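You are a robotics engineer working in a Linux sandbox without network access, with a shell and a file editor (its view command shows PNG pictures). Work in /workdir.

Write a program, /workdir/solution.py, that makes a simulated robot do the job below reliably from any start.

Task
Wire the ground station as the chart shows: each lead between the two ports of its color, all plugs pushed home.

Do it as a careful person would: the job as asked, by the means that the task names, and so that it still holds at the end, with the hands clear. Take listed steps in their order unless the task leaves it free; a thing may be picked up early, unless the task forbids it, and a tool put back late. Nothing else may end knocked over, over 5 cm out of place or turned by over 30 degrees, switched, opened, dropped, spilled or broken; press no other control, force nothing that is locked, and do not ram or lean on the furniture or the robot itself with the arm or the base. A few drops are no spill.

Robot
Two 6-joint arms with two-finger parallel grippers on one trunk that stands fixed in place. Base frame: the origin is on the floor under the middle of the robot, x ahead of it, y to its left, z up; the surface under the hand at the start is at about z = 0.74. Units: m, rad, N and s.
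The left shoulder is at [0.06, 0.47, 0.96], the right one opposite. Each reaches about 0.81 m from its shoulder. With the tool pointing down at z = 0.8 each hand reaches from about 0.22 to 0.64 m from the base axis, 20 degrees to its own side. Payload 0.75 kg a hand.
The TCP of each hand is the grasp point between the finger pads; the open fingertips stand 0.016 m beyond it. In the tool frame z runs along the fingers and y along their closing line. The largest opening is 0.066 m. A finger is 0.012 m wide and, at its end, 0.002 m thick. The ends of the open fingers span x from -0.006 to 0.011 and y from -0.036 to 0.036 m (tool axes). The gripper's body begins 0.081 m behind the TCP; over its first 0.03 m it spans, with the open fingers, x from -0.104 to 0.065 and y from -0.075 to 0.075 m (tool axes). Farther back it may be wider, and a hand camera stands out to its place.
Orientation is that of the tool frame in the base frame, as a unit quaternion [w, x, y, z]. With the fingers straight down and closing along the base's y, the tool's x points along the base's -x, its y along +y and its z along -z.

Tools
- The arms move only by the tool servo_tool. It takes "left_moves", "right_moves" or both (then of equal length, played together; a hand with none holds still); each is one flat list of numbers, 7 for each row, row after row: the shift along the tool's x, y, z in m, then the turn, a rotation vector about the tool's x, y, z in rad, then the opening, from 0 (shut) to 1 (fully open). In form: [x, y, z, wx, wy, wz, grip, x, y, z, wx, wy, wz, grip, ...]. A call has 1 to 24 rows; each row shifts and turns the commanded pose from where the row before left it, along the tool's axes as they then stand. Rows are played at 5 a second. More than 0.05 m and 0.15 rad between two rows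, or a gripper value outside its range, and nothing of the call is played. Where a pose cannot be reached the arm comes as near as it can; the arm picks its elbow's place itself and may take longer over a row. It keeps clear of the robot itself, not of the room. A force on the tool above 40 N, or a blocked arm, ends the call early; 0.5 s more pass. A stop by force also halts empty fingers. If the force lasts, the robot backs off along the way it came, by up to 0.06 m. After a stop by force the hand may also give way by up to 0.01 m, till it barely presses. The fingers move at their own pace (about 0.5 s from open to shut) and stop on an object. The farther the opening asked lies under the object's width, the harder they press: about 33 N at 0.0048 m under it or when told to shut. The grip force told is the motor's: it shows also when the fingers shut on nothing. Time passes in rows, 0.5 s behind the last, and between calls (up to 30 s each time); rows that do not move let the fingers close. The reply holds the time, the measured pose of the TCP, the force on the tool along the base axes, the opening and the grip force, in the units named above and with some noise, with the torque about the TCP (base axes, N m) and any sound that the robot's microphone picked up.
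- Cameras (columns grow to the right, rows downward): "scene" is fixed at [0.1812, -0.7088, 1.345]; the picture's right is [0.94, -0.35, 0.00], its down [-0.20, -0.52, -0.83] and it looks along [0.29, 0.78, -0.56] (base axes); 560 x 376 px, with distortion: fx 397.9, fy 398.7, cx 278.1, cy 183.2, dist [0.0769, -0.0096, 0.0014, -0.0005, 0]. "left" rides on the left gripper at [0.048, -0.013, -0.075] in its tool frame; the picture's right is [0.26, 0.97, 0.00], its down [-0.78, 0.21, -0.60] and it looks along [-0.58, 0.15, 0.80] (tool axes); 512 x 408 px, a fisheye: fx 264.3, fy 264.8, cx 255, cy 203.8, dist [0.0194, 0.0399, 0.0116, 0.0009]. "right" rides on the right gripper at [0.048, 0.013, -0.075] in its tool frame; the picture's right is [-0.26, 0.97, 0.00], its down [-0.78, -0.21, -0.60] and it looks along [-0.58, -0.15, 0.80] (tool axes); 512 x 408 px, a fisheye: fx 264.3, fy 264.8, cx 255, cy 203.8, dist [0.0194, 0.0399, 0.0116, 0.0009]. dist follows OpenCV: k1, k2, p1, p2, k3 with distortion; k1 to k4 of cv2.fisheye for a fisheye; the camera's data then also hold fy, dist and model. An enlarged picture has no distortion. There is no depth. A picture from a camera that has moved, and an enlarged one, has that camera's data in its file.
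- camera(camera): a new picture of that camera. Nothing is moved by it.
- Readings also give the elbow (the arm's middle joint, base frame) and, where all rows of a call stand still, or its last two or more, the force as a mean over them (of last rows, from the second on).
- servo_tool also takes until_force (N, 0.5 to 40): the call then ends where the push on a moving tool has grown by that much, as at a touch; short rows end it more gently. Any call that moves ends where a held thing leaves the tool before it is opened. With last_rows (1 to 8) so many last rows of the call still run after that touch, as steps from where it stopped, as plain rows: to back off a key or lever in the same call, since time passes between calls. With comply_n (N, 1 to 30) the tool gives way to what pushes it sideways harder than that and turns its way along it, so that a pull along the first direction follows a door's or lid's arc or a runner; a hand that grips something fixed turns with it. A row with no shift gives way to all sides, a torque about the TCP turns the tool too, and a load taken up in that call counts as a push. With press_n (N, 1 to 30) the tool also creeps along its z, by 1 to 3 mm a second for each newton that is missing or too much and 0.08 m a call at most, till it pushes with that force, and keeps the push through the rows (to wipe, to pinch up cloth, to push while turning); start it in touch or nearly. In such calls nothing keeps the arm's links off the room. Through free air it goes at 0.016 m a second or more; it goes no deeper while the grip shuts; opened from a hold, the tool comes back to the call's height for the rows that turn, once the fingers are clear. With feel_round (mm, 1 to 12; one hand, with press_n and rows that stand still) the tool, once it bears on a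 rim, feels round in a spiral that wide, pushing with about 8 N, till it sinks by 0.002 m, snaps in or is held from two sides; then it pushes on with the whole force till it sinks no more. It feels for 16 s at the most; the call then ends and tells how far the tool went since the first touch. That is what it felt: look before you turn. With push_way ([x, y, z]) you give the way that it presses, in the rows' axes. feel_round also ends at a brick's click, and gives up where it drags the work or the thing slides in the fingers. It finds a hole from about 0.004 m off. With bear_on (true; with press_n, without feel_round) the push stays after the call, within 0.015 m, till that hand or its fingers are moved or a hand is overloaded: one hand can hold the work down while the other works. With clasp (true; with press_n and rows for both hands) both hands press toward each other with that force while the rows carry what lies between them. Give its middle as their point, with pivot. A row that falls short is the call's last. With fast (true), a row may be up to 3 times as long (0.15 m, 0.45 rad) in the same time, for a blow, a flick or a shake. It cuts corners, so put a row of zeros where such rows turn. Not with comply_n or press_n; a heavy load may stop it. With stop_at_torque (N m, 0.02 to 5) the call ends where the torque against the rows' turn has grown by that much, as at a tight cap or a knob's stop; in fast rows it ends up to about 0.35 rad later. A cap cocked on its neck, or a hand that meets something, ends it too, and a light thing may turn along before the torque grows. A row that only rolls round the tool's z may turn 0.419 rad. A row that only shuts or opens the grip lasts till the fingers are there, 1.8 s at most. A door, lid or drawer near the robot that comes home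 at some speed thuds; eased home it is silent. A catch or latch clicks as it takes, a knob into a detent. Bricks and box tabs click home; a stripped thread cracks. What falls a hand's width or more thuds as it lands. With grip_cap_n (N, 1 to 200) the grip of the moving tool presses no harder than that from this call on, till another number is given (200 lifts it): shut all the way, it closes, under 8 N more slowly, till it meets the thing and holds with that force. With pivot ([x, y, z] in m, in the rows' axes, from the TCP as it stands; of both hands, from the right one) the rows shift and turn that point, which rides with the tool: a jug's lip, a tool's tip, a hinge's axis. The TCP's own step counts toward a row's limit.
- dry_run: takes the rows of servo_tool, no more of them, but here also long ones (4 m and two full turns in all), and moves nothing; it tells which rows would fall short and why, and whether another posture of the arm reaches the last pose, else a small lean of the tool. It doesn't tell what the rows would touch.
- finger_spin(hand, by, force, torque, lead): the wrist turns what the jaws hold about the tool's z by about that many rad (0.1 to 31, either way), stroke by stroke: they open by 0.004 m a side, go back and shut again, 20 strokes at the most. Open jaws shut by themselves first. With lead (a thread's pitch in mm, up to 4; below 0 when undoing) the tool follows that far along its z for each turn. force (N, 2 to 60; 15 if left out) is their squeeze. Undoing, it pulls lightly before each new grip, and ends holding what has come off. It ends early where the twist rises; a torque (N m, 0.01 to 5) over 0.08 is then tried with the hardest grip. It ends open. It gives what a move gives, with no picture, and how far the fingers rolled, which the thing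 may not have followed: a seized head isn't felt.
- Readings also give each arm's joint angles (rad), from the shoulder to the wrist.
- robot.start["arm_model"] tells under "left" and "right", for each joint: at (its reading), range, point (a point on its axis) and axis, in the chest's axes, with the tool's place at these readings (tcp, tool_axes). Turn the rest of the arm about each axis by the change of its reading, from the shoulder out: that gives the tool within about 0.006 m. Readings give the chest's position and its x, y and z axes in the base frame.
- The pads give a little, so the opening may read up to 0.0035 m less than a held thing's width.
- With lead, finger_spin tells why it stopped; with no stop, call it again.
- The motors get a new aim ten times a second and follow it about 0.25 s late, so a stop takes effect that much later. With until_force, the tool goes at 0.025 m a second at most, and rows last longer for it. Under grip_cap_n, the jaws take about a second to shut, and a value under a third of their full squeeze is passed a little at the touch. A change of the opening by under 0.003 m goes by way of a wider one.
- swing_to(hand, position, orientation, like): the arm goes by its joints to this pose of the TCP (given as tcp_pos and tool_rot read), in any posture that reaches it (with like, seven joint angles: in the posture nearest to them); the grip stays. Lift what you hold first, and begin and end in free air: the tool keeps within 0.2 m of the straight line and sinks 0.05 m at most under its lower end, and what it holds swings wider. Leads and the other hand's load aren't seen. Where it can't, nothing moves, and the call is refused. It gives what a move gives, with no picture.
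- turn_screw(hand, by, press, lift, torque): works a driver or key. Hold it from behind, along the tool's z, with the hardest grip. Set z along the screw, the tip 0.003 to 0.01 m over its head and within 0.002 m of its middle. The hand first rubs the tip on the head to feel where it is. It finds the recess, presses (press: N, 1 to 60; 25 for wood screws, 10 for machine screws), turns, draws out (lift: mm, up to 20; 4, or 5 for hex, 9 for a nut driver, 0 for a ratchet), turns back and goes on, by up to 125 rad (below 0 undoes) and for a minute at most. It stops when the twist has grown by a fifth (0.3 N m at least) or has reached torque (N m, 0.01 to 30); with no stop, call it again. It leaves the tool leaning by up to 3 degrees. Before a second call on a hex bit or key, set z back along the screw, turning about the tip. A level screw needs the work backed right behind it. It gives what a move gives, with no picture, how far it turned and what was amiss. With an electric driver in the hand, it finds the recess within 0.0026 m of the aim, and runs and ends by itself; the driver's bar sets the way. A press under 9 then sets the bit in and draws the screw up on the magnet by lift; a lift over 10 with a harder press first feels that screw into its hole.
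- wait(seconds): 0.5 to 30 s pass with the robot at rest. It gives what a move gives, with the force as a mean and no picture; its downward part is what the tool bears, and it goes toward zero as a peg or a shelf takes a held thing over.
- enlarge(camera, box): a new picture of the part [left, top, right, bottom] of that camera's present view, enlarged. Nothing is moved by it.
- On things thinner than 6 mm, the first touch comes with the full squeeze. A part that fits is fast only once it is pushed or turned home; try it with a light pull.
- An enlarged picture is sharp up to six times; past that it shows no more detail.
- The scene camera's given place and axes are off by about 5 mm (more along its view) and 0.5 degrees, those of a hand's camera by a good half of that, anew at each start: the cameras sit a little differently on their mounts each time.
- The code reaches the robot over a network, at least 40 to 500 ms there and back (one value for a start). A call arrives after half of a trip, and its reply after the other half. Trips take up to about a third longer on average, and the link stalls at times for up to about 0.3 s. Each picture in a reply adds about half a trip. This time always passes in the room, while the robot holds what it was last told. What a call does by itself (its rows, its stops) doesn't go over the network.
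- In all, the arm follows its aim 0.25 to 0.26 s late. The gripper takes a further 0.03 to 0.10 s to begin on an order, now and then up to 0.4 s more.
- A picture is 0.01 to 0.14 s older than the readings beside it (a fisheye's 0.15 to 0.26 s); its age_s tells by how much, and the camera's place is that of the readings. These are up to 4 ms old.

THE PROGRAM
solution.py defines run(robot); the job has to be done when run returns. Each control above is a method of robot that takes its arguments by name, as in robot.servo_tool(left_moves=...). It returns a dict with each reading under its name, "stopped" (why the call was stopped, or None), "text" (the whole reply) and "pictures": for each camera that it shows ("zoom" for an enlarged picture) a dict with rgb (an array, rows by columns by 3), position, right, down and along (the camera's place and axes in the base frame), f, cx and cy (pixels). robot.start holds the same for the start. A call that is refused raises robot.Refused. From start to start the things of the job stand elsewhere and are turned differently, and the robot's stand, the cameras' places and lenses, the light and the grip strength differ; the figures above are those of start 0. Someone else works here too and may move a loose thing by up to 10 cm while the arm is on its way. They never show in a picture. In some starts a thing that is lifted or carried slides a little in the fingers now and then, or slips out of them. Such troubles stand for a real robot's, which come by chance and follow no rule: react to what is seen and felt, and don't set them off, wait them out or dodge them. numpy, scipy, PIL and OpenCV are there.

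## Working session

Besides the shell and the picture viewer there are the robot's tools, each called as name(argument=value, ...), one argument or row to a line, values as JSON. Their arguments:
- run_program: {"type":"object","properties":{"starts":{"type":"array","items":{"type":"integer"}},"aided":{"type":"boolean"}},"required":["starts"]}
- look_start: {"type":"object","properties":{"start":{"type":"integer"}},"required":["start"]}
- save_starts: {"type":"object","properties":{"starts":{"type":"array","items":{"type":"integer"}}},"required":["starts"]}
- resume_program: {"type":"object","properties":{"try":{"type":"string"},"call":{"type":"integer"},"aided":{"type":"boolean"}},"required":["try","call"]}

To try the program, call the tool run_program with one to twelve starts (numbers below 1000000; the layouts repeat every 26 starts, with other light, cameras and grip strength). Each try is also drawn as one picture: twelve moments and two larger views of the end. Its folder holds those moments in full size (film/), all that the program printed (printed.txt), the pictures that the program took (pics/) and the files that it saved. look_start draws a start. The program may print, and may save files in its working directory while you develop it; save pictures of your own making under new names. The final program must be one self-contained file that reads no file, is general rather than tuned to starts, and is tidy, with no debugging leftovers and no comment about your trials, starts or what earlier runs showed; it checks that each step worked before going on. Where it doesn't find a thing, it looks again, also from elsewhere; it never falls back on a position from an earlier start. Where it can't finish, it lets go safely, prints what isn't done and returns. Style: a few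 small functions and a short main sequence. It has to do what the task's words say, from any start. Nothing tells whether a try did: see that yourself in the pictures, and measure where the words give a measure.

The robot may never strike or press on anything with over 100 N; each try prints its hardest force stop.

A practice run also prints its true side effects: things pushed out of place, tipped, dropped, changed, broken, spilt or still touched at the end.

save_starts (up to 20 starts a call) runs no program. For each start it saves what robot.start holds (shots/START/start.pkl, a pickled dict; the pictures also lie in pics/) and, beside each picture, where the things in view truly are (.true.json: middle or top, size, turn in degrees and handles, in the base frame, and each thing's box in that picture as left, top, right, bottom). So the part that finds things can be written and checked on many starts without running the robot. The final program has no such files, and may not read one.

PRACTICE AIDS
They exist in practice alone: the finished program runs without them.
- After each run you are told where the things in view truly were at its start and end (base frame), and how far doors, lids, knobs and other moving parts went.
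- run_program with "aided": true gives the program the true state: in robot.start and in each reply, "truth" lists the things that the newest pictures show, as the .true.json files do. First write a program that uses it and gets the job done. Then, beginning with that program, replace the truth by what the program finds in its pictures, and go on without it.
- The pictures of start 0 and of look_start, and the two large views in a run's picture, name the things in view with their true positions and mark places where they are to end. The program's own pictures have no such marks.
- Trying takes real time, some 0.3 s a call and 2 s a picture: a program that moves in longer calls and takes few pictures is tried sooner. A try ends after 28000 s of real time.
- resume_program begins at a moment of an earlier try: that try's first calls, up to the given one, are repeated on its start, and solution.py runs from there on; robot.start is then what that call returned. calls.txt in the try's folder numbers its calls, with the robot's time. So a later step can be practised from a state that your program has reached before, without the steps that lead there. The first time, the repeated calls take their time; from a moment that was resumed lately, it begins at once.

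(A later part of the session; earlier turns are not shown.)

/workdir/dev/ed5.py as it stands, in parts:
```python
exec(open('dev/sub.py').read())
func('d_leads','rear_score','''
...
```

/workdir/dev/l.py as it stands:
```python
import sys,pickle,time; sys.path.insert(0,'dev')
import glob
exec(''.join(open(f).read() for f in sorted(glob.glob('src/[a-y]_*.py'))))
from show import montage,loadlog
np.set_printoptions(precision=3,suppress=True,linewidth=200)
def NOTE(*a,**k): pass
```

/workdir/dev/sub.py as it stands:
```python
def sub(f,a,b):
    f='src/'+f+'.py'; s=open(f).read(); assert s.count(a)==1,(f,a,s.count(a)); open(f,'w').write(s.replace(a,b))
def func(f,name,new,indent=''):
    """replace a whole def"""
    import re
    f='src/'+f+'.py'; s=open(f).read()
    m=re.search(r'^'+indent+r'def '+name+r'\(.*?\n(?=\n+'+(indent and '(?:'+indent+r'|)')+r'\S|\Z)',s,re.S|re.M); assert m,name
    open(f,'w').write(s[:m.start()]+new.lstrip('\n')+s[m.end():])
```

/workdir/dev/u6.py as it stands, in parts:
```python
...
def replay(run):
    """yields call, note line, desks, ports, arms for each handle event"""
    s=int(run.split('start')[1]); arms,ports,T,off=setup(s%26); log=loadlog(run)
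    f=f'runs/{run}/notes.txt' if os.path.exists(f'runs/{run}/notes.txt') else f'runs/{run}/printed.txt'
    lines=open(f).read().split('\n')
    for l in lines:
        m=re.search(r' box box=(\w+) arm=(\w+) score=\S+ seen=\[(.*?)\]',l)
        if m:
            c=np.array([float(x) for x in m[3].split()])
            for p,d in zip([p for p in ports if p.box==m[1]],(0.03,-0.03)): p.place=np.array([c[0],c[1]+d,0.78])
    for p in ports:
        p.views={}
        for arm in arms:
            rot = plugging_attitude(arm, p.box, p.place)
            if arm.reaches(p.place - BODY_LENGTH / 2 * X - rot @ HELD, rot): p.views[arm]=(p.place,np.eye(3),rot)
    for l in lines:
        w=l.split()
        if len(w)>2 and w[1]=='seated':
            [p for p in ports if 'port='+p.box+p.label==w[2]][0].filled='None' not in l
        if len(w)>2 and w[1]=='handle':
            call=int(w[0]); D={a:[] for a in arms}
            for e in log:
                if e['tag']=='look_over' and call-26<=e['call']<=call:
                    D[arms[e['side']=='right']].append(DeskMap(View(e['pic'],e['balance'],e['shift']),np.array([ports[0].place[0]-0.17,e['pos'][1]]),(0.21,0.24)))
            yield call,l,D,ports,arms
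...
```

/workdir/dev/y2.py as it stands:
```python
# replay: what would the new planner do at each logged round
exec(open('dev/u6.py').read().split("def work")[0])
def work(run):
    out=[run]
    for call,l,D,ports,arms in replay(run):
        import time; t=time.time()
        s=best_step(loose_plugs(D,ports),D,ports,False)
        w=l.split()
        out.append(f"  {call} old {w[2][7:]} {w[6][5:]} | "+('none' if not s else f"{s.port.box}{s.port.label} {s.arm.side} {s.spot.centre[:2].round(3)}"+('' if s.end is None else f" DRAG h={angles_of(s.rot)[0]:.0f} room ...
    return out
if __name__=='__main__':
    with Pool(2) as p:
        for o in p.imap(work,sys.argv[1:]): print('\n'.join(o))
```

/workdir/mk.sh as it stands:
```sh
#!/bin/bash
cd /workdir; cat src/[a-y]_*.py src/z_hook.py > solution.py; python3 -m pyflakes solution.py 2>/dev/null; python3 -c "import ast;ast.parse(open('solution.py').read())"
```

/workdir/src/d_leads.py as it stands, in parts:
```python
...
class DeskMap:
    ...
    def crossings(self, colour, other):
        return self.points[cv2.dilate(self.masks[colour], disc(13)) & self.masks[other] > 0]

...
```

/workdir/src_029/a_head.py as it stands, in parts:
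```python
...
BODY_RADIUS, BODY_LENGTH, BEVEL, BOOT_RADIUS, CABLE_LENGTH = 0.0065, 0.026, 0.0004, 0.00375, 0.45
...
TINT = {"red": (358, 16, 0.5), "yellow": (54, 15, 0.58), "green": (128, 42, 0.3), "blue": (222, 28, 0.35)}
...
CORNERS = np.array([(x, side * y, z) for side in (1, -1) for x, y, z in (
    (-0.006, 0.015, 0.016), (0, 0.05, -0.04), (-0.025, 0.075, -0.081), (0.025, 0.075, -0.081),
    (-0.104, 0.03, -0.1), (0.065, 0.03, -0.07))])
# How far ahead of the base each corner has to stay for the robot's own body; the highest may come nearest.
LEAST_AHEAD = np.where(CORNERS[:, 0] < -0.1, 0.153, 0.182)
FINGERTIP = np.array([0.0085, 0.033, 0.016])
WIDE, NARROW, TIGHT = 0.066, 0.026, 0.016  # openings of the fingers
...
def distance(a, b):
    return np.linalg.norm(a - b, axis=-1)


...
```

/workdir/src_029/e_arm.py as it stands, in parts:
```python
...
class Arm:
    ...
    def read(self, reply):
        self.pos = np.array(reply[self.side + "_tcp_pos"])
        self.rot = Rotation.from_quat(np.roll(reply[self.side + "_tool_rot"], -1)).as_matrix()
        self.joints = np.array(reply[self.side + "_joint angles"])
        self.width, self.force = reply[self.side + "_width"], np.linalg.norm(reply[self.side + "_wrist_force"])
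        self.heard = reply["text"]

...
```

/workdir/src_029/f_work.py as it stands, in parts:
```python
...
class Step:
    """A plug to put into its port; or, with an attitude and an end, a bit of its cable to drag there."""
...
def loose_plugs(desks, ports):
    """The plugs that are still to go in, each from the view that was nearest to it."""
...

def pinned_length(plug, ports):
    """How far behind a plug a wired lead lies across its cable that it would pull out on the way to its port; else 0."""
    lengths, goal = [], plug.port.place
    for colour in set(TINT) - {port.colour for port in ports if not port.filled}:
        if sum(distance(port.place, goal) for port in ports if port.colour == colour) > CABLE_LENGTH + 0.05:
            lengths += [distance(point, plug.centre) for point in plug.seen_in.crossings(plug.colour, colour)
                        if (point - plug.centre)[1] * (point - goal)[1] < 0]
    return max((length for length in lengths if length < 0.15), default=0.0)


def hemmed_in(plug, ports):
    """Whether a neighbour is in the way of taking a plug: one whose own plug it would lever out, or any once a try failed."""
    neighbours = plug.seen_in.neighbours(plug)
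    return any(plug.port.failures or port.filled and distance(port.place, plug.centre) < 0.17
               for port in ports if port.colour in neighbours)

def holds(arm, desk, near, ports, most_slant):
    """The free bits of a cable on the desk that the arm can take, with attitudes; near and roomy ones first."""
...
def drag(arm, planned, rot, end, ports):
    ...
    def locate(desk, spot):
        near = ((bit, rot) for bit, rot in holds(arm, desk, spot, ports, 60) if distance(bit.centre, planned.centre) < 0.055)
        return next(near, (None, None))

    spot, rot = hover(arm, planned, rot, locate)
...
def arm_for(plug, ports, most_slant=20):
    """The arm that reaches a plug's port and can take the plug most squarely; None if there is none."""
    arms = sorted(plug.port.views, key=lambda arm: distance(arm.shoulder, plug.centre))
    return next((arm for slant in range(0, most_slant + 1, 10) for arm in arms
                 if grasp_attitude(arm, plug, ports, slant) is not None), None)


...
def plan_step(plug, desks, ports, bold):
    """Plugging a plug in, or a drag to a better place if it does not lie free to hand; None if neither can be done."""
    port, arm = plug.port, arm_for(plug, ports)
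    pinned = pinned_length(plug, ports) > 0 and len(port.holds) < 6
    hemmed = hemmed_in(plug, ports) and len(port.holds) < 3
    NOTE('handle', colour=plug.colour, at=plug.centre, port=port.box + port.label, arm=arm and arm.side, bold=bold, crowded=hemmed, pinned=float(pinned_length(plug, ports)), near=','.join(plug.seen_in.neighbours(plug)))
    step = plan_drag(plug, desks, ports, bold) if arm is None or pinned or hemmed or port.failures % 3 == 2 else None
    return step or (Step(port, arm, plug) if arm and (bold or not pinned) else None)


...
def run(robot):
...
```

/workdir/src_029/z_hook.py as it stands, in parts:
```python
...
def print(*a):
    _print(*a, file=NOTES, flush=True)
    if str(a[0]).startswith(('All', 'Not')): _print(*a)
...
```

View /workdir/v/g.png

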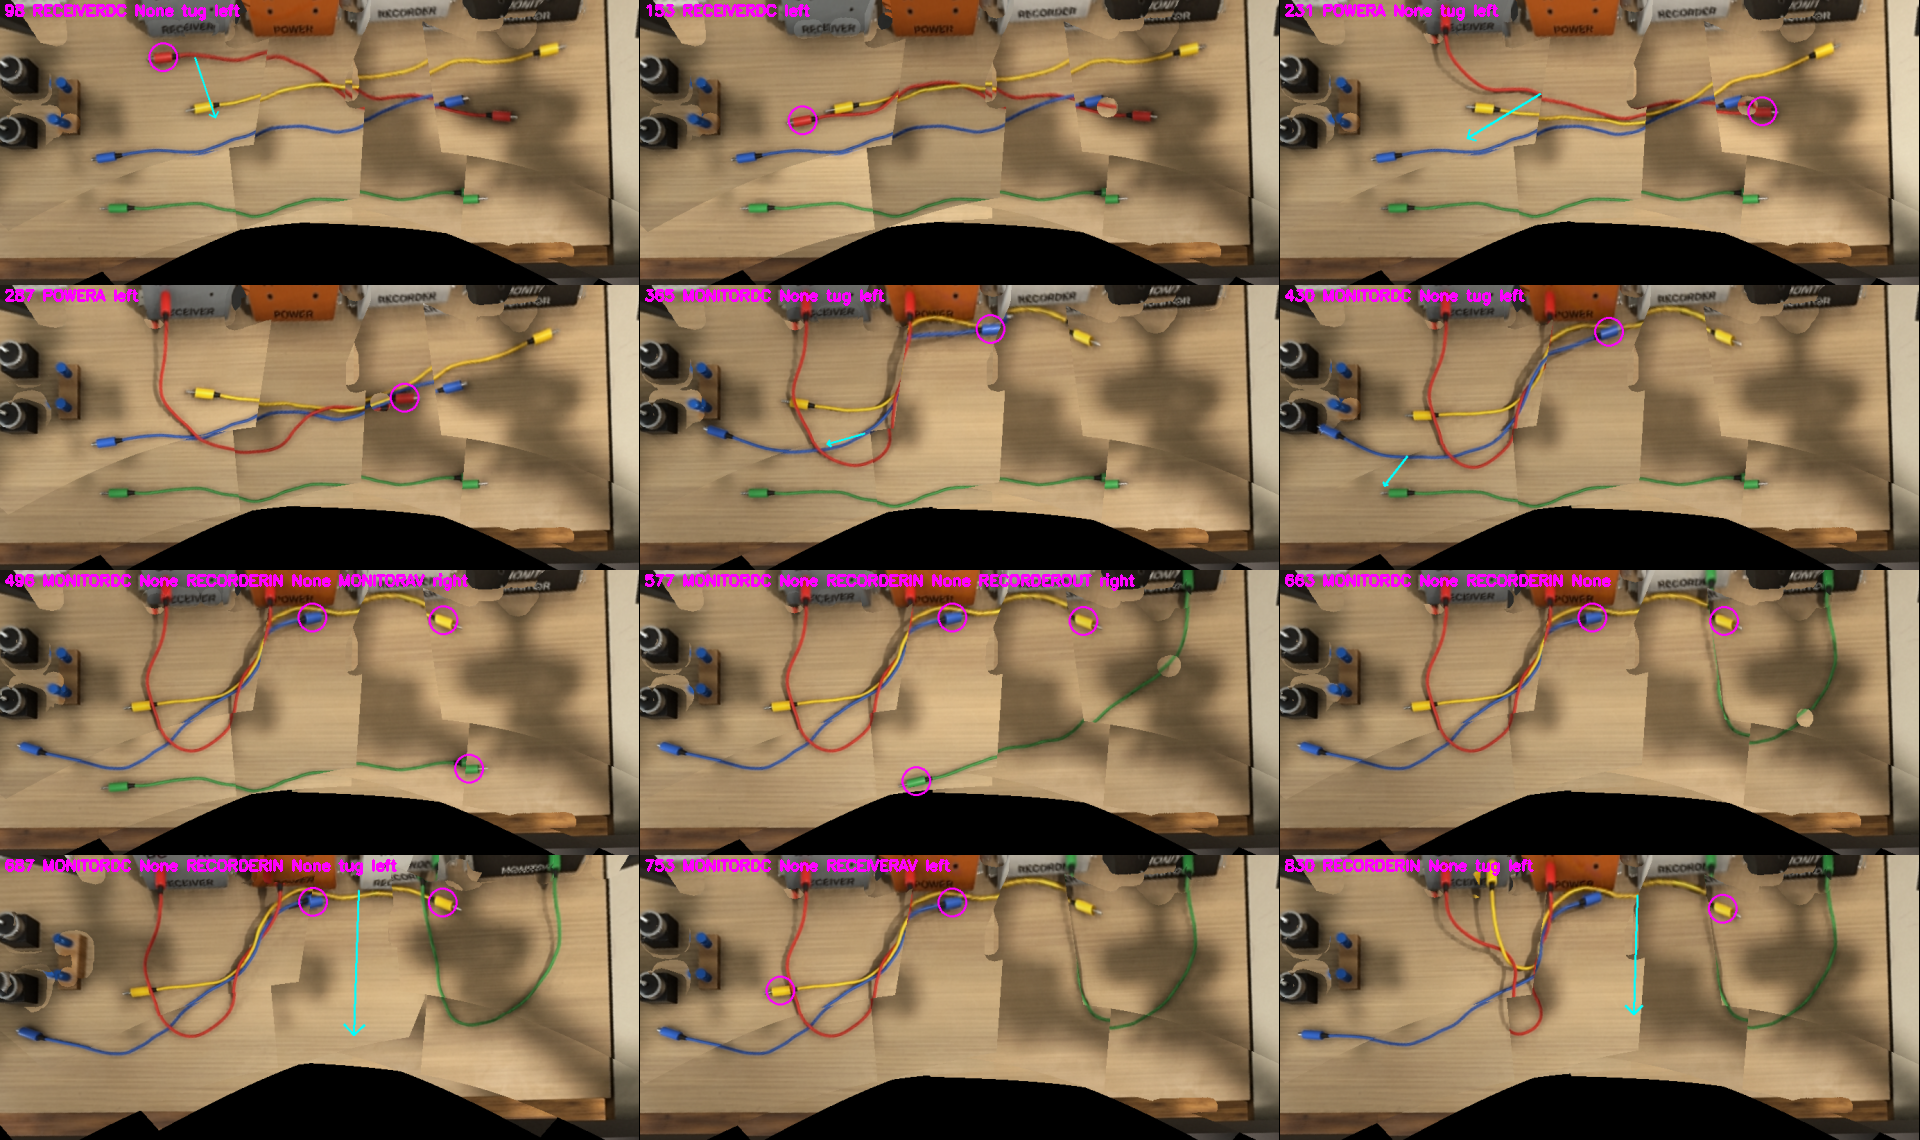

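```bash
cd /workdir && cat dev/z8.py; python3 dev/z7.py $(cd runs; ls -d 026_* 027_* 028_* 029_*) | grep PLUG | cut -c1-220
```

```text
# after the initial drags: what would go next without the 'dragged' bonus
exec(open('dev/u6.py').read().split("def work")[0])
def work(run):
    out=[run+f" L{int(run.split('start')[1])%26}"]
    for call,l,D,ports,arms in replay(run):
        if any(p.filled for p in ports): break
        plugs=loose_plugs(D,ports); s=best_step(plugs,D,ports,False)
        w=l.split()
        out.append(f"  {call} old {w[2][7:]} {w[6][5:]} | "+('none' if not s else f"{s.port.box}{s.port.label} {s.arm.side} {s.spot.centre[:2].round(3)}"+('' if s.end is None else f" DRAG -> {s.end[:2].round(2)}"))+'   '+' '.join(f'{p.colour[0]}({p.centre[0]:.2f},{p.centre[1]:.2f})' for p in sorted(plugs,key=lambda p:(p.colour,-p.centre[1])) if p.colour!='green'))
    return out
if __name__=='__main__':
    with Pool(2) as p:
        for o in p.imap(work,sys.argv[1:]): print('\n'.join(o))
027_start110 L6 413 PLUG yellow [0.398 -0.183 0.746] RECORDERIN moved red: [0.406 0.119]->[0.373 0.171] [ 0.368 -0.205]->[ 0.51  -0.016]
027_start118 L14 634 PLUG red [0.349 -0.215 0.746] POWERA moved blue: [ 0.517 -0.31 ]->[ 0.434 -0.16 ]
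028_start130 L0 527 PLUG yellow [0.411 0.187 0.747] RECEIVERAV moved red: [ 0.36  -0.136]->[ 0.339 -0.069]
028_start136 L6 356 PLUG yellow [0.391 -0.170 0.746] RECORDERIN moved red: [0.385 0.119]->[0.35  0.173] [ 0.36  -0.178]->[ 0.469 -0.077]
028_start137 L7 1613 PLUG red [0.391 -0.052 0.747] RECEIVERDC moved blue: [0.517 0.055]->[0.369 0.354] [ 0.517 -0.21 ]->[ 0.493 -0.087]
028_start137 L7 2051 PLUG blue [0.324 0.181 0.746] POWERB moved red: [0.352 0.072]->[ 0.47  -0.085]
028_start144 L14 1463 PLUG red [0.372 0.139 0.747] RECEIVERDC moved yellow: [0.325 0.083]->[0.362 0.146]
028_start144 L14 1713 PLUG red [0.365 0.098 0.747] RECEIVERDC moved yellow: [0.33  0.047]->[0.36  0.151] [ 0.489 -0.365]->[ 0.462 -0.331]
028_start152 L22 486 PLUG blue [0.308 0.250 0.746] POWERB moved green: [0.331 0.423]->[0.377 0.282] [ 0.345 -0.076]->[ 0.356 -0.173]
029_start137 L7 290 PLUG red [0.407 -0.098 0.747] POWERA moved blue: [0.345 0.359]->[0.347 0.431] [ 0.419 -0.13 ]->[0.516 0.148]
029_start137 L7 290 PLUG red [0.407 -0.098 0.747] POWERA moved yellow: [0.414 0.218]->[0.406 0.294] [ 0.486 -0.267]->[ 0.463 -0.116]
029_start162 L6 393 PLUG red [0.365 -0.128 0.746] POWERA moved yellow: [ 0.387 -0.259]->[ 0.405 -0.134]
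029_start163 L7 337 PLUG red [0.399 -0.073 0.747] POWERA moved blue: [0.345 0.359]->[0.356 0.435] [ 0.419 -0.129]->[ 0.469 -0.007]
029_start163 L7 337 PLUG red [0.399 -0.073 0.747] POWERA moved yellow: [0.414 0.219]->[0.406 0.31 ] [ 0.485 -0.265]->[ 0.484 -0.14 ]
029_start178 L22 368 PLUG blue [0.312 0.246 0.746] POWERB moved green: [0.331 0.423]->[0.362 0.351] [ 0.344 -0.076]->[ 0.364 -0.147]
029_start189 L7 287 PLUG red [0.397 -0.073 0.747] POWERA moved blue: [0.345 0.359]->[0.36  0.402] [ 0.418 -0.129]->[0.512 0.002]
029_start189 L7 287 PLUG red [0.397 -0.073 0.747] POWERA moved yellow: [0.414 0.219]->[0.401 0.284] [ 0.485 -0.264]->[ 0.491 -0.119]
```

```bash
cd /workdir && cat > dev/a3.py <<'E'
exec(open('dev/u6.py').read().split("def work")[0])
def work(run):
    out=[]; lines=open(f'runs/{run}/notes.txt').read().split('\n')
    for call,l,D,ports,arms in replay(run):
        i=lines.index(l)
        if any(' tug ' in x or ' handle ' in x for x in lines[i+1:i+3]): kind='other'
        else: kind='PLUG'
        at=np.array([float(x) for x in re.findall(r'\[(.*?)\]',l)[0].split()])
        P=[p for p in loose_plugs(D,ports) if distance(p.centre,at)<0.01]
        if not P: continue
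        plug=P[0]; goal=plug.port.place; travel=abs(goal[1]-plug.centre[1])
        if travel<0.14: continue
        s=''
        for colour in {port.colour for port in ports if not port.filled}-{plug.colour}:
            pts=np.array([p for p in plug.seen_in.crossings(plug.colour,colour) if (p-plug.centre)[1]*(p-goal)[1]<0 and distance(p,plug.centre)<0.15]).reshape(-1,3)
            if len(pts): d=distance(pts,plug.centre); s+=f' {colour}:{len(pts)} ({d.min():.2f}-{d.max():.2f})'
        if s: out.append(f"{run} L{int(run.split('start')[1])%26} {call} {kind} {plug.colour} {plug.centre[:2]} {plug.port.box}{plug.port.label} travel={travel:.2f}"+s)
    return out
if __name__=='__main__':
    with Pool(2) as p:
        for o in p.imap(work,sys.argv[1:]):
            for l in o: print(l)
E
time python3 dev/a3.py $(cd runs; ls -d 026_* 027_* 028_* 029_*) | grep PLUG
```

```text
026_start100 L22 503 PLUG blue [0.308 0.253] POWERB travel=0.14 green:153 (0.01-0.03)
026_start25 L25 177 PLUG yellow [ 0.377 -0.179] RECORDERIN travel=0.19 red:104 (0.11-0.15)
026_start36 L10 234 PLUG red [ 0.42  -0.105] POWERA travel=0.26 yellow:282 (0.01-0.12)
026_start36 L10 392 PLUG blue [0.418 0.263] POWERB travel=0.17 yellow:106 (0.10-0.13)
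026_start38 L12 244 PLUG red [ 0.397 -0.11 ] POWERA travel=0.23 yellow:107 (0.01-0.07)
026_start38 L12 369 PLUG red [ 0.397 -0.08 ] POWERA travel=0.20 yellow:10 (0.15-0.15)
026_start38 L12 526 PLUG blue [0.409 0.21 ] POWERB travel=0.15 yellow:187 (0.01-0.13)
026_start44 L18 179 PLUG red [ 0.425 -0.237] POWERA travel=0.25 blue:50 (0.09-0.11) yellow:65 (0.01-0.15)
026_start44 L18 426 PLUG blue [0.374 0.098] POWERB travel=0.15 yellow:138 (0.03-0.15)
026_start51 L25 178 PLUG yellow [ 0.377 -0.181] RECORDERIN travel=0.19 red:93 (0.11-0.15)
026_start64 L12 237 PLUG red [ 0.401 -0.079] POWERA travel=0.20 blue:57 (0.11-0.13) yellow:120 (0.02-0.15)
027_start104 L0 524 PLUG yellow [ 0.409 -0.195] RECORDERIN travel=0.17 red:135 (0.08-0.12)
027_start105 L1 373 PLUG red [ 0.381 -0.109] POWERA travel=0.23 blue:50 (0.03-0.05)
027_start106 L2 266 PLUG red [ 0.416 -0.005] POWERA travel=0.17 yellow:79 (0.11-0.13)
027_start106 L2 419 PLUG yellow [ 0.331 -0.152] RECORDERIN travel=0.17 green:28 (0.14-0.15)
027_start110 L6 416 PLUG yellow [ 0.398 -0.183] RECORDERIN travel=0.19 red:217 (0.01-0.09)
027_start111 L7 178 PLUG yellow [ 0.466 -0.216] RECORDERIN travel=0.17 blue:37 (0.08-0.10) red:61 (0.13-0.14)
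027_start111 L7 698 PLUG blue [0.347 0.206] POWERB travel=0.14 red:4 (0.09-0.09)
027_start112 L8 348 PLUG red [ 0.344 -0.136] POWERA travel=0.24 blue:73 (0.07-0.10)
028_start119 L15 180 PLUG yellow [ 0.399 -0.16 ] RECORDERIN travel=0.18 red:102 (0.11-0.14)
028_start125 L21 250 PLUG yellow [ 0.38  -0.237] RECORDERIN travel=0.20 red:56 (0.13-0.15)
028_start136 L6 359 PLUG yellow [ 0.39  -0.171] RECORDERIN travel=0.17 red:314 (0.01-0.11)
028_start137 L7 179 PLUG yellow [ 0.464 -0.216] RECORDERIN travel=0.17 blue:26 (0.08-0.10) red:64 (0.13-0.15)
028_start142 L12 235 PLUG red [ 0.403 -0.079] POWERA travel=0.20 blue:26 (0.02-0.03)
028_start142 L12 390 PLUG blue [0.428 0.218] POWERB travel=0.16 yellow:122 (0.01-0.15)
028_start152 L22 489 PLUG blue [0.308 0.25 ] POWERB travel=0.14 green:175 (0.01-0.03)
029_start137 L7 293 PLUG red [ 0.407 -0.099] POWERA travel=0.22 blue:195 (0.01-0.14) yellow:113 (0.02-0.13)
029_start137 L7 2074 PLUG green [0.246 0.116] RECORDEROUT travel=0.22 blue:120 (0.01-0.08)
029_start162 L6 396 PLUG red [ 0.365 -0.128] POWERA travel=0.28 yellow:129 (0.02-0.05)
029_start163 L7 340 PLUG red [ 0.399 -0.073] POWERA travel=0.20 blue:141 (0.01-0.14) yellow:77 (0.06-0.12)
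029_start168 L12 237 PLUG red [ 0.396 -0.079] POWERA travel=0.20 blue:108 (0.10-0.14) yellow:50 (0.04-0.15)
029_start174 L18 182 PLUG red [ 0.425 -0.238] POWERA travel=0.25 blue:49 (0.09-0.12) yellow:49 (0.01-0.15)
029_start178 L22 674 PLUG red [ 0.442 -0.237] POWERA travel=0.41 yellow:43 (0.02-0.04)
029_start178 L22 1384 PLUG yellow [0.365 0.09 ] RECEIVERAV travel=0.17 green:60 (0.01-0.02)
029_start178 L22 2229 PLUG green [0.353 0.213] RECORDEROUT travel=0.26 yellow:51 (0.02-0.10)
029_start178 L22 2305 PLUG green [0.353 0.214] RECORDEROUT travel=0.26 yellow:48 (0.02-0.10)
029_start181 L25 180 PLUG yellow [ 0.377 -0.179] RECORDERIN travel=0.19 red:114 (0.11-0.15)
029_start189 L7 290 PLUG red [ 0.397 -0.073] POWERA travel=0.20 blue:197 (0.01-0.13) yellow:139 (0.06-0.12)
real	3m35.771s
user	6m43.711s
sys	0m8.186s
```

```bash
cd /workdir && python3 - <<'E'
exec(open('dev/sub.py').read())
func('f_work','pinned_length','''
def pinned_length(plug, ports):
    """How far behind a plug another lead lies across its cable that it would pull out or sweep along on its way; else 0."""
    lengths, goal = [0.0], plug.port.place
    for colour in set(TINT) - {plug.colour}:
        ends = [port for port in ports if port.colour == colour]
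        touches = [distance(point, plug.centre) for point in plug.seen_in.crossings(plug.colour, colour)
                   if (point - plug.centre)[1] * (point - goal)[1] < 0 and distance(point, plug.centre) < 0.15]
        if all(port.filled for port in ends):
            caught = sum(distance(port.place, goal) for port in ends) > CABLE_LENGTH + 0.05
        else:
            caught = len(touches) > 125 and abs(goal[1] - plug.centre[1]) > 0.165
        lengths += touches if caught else []
    return max(lengths)
''')
sub('f_work',"""        near = ((bit, rot) for bit, rot in holds(arm, desk, spot, ports, 60) if distance(bit.centre, planned.centre) < 0.055)
""","""        near = ((bit, rot) for bit, rot in holds(arm, desk, spot, ports, 60)
                if distance(bit.centre, planned.centre) < 0.055 and bit.axis @ planned.axis > 0)
""")
sub('a_head',"""# How far ahead of the base each corner has to stay for the robot's own body; the highest may come nearest.
LEAST_AHEAD = np.where(CORNERS[:, 0] < -0.1, 0.153, 0.182)
""","""# How far ahead of the base each corner has to stay for the robot's own body.
LEAST_AHEAD = np.tile((0.182, 0.182, 0.182, 0.182, 0.153, 0.194), 2)
""")
sub('f_work',"""    port, arm = plug.port, arm_for(plug, ports)
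    pinned""","""    port, arm = plug.port, arm_for(plug, ports, 40 if plug.port.failures > 2 else 20)
    pinned""")
sub('f_work',"""    return step or (Step(port, arm, plug) if arm and (bold or not pinned) else None)
""","""    if step is None and (bold or not pinned):
        arm = arm_for(plug, ports, 40) if bold else arm
        step = arm and Step(port, arm, plug)
    return step
""")
E
./mk.sh; time python3 dev/y2.py 029_start189 029_start162 026_start36 027_start104 028_start136 029_start163 | cut -c1-130 | awk '/^0/{n=0} n++<9'
```

```text
029_start189
  101 old red RECEIVERDC | RECEIVERDC left [0.475 0.229] DRAG h=68 room=0.026 -> [0.39 0.2 ] 1.1s
  156 old red RECEIVERDC | RECEIVERAV left [0.406 0.216] 0.1s
  234 old red POWERA | POWERA left [0.419 0.136] DRAG h=-105 room=0.026 -> [0.36 0.24] 0.4s
  290 old red POWERA | RECEIVERAV left [0.404 0.215] 0.1s
  368 old blue MONITORDC | MONITORDC left [0.345 0.188] DRAG h=-72 room=0.026 -> [0.33 0.24] 0.4s
  433 old blue MONITORDC | MONITORDC left [0.311 0.318] DRAG h=-88 room=0.026 -> [0.27 0.36] 0.3s
  499 old blue MONITORDC | RECEIVERAV left [0.364 0.308] 0.3s
  499 old yellow RECORDERIN | RECEIVERAV left [0.364 0.308] 0.3s
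029_start162
  101 old yellow RECEIVERAV | RECEIVERAV left [0.495 0.16 ] DRAG h=40 room=0.026 -> [0.33 0.16] 1.5s
  154 old red RECEIVERDC | RECEIVERDC left [0.474 0.268] DRAG h=64 room=0.026 -> [0.36 0.24] 2.1s
  204 old yellow RECEIVERAV | MONITORDC right [ 0.332 -0.165] 0.1s
  264 old red RECEIVERDC | MONITORDC right [ 0.332 -0.165] 0.1s
  348 old yellow RECEIVERAV | POWERA left [ 0.379 -0.029] DRAG h=-97 room=0.026 -> [0.42 0.04] 1.0s
  396 old red POWERA | POWERA left [ 0.379 -0.03 ] DRAG h=-97 room=0.026 -> [0.42 0.04] 1.0s
  482 old yellow RECEIVERAV | MONITORDC right [ 0.331 -0.163] 0.1s
  545 old blue MONITORDC | MONITORDC right [ 0.331 -0.164] 0.1s
026_start36
  101 old red RECEIVERDC | RECEIVERDC right [0.487 0.049] DRAG h=63 room=0.026 -> [0.3  0.04] 1.2s
  157 old red RECEIVERDC | RECEIVERDC left [0.486 0.188] 0.1s
  234 old red POWERA | MONITORDC right [ 0.325 -0.119] 0.3s
  316 old blue MONITORDC | MONITORDC right [ 0.323 -0.113] 0.1s
  392 old blue POWERB | POWERB left [0.418 0.263] 0.1s
  467 old yellow RECEIVERAV | RECEIVERAV left [0.356 0.359] 0.0s
  548 old yellow RECORDERIN | RECORDERIN left [ 0.422 -0.103] DRAG h=-69 room=0.026 -> [ 0.33 -0.08] 0.6s
  633 old yellow RECORDERIN | RECORDERIN right [ 0.339 -0.106] 0.1s
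027_start104
  101 old red RECEIVERDC | RECEIVERDC left [0.478 0.311] DRAG h=60 room=0.026 -> [0.39 0.28] 2.1s
  156 old red RECEIVERDC | RECEIVERAV left [0.415 0.239] 0.1s
  230 old red POWERA | POWERA left [ 0.372 -0.134] 0.1s
  278 old red POWERA | POWERA left [ 0.372 -0.134] 0.1s
  326 old yellow RECEIVERAV | POWERA left [ 0.372 -0.134] 0.1s
  384 old yellow RECEIVERAV | POWERA left [ 0.372 -0.127] 0.1s
  445 old yellow RECEIVERAV | POWERA left [ 0.372 -0.126] 0.1s
  524 old yellow RECORDERIN | RECORDERIN right [ 0.386 -0.052] DRAG h=107 room=0.026 -> [ 0.39 -0.  ] 1.2s
028_start136
  101 old yellow RECEIVERAV | RECEIVERAV left [0.493 0.154] DRAG h=40 room=0.026 -> [0.33 0.16] 1.6s
  152 old yellow RECEIVERAV | RECEIVERDC left [0.469 0.259] DRAG h=66 room=0.026 -> [0.36 0.2 ] 2.1s
  230 old red RECEIVERDC | RECEIVERDC left [0.458 0.154] DRAG h=72 room=0.026 -> [0.3  0.08] 0.7s
  291 old red RECEIVERDC | RECEIVERDC left [0.33 0.14] DRAG h=37 room=0.026 -> [ 0.33 -0.  ] 0.7s
  359 old yellow RECORDERIN | RECORDERIN right [ 0.375 -0.018] DRAG h=107 room=0.026 -> [0.42 0.04] 0.7s
  444 old red RECEIVERDC | RECEIVERDC left [0.359 0.159] 0.1s
  518 old red POWERA | POWERA left [ 0.454 -0.083] 0.1s
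  600 old blue MONITORDC | MONITORDC right [ 0.332 -0.163] 0.0s
029_start163
  101 old red RECEIVERDC | RECEIVERDC left [0.477 0.217] DRAG h=-66 room=0.026 -> [0.39 0.2 ] 1.1s
  155 old red RECEIVERDC | RECEIVERDC left [0.406 0.279] 0.1s
  179 old red RECEIVERDC | RECEIVERDC left [0.404 0.28 ] 0.1s
  203 old red RECEIVERDC | RECEIVERDC left [0.407 0.274] 0.1s
  280 old red POWERA | POWERA left [0.423 0.132] DRAG h=-103 room=0.026 -> [0.42 0.24] 0.4s
  340 old red POWERA | RECEIVERAV left [0.406 0.214] 0.1s
  423 old yellow RECEIVERAV | RECEIVERAV left [0.386 0.256] DRAG h=78 room=0.026 -> [0.39 0.2 ] 1.2s
  447 old blue MONITORDC | MONITORDC left [0.355 0.211] DRAG h=-79 room=0.026 -> [0.3  0.24] 0.6s
real	0m59.066s
user	1m39.287s
sys	0m2.017s
```

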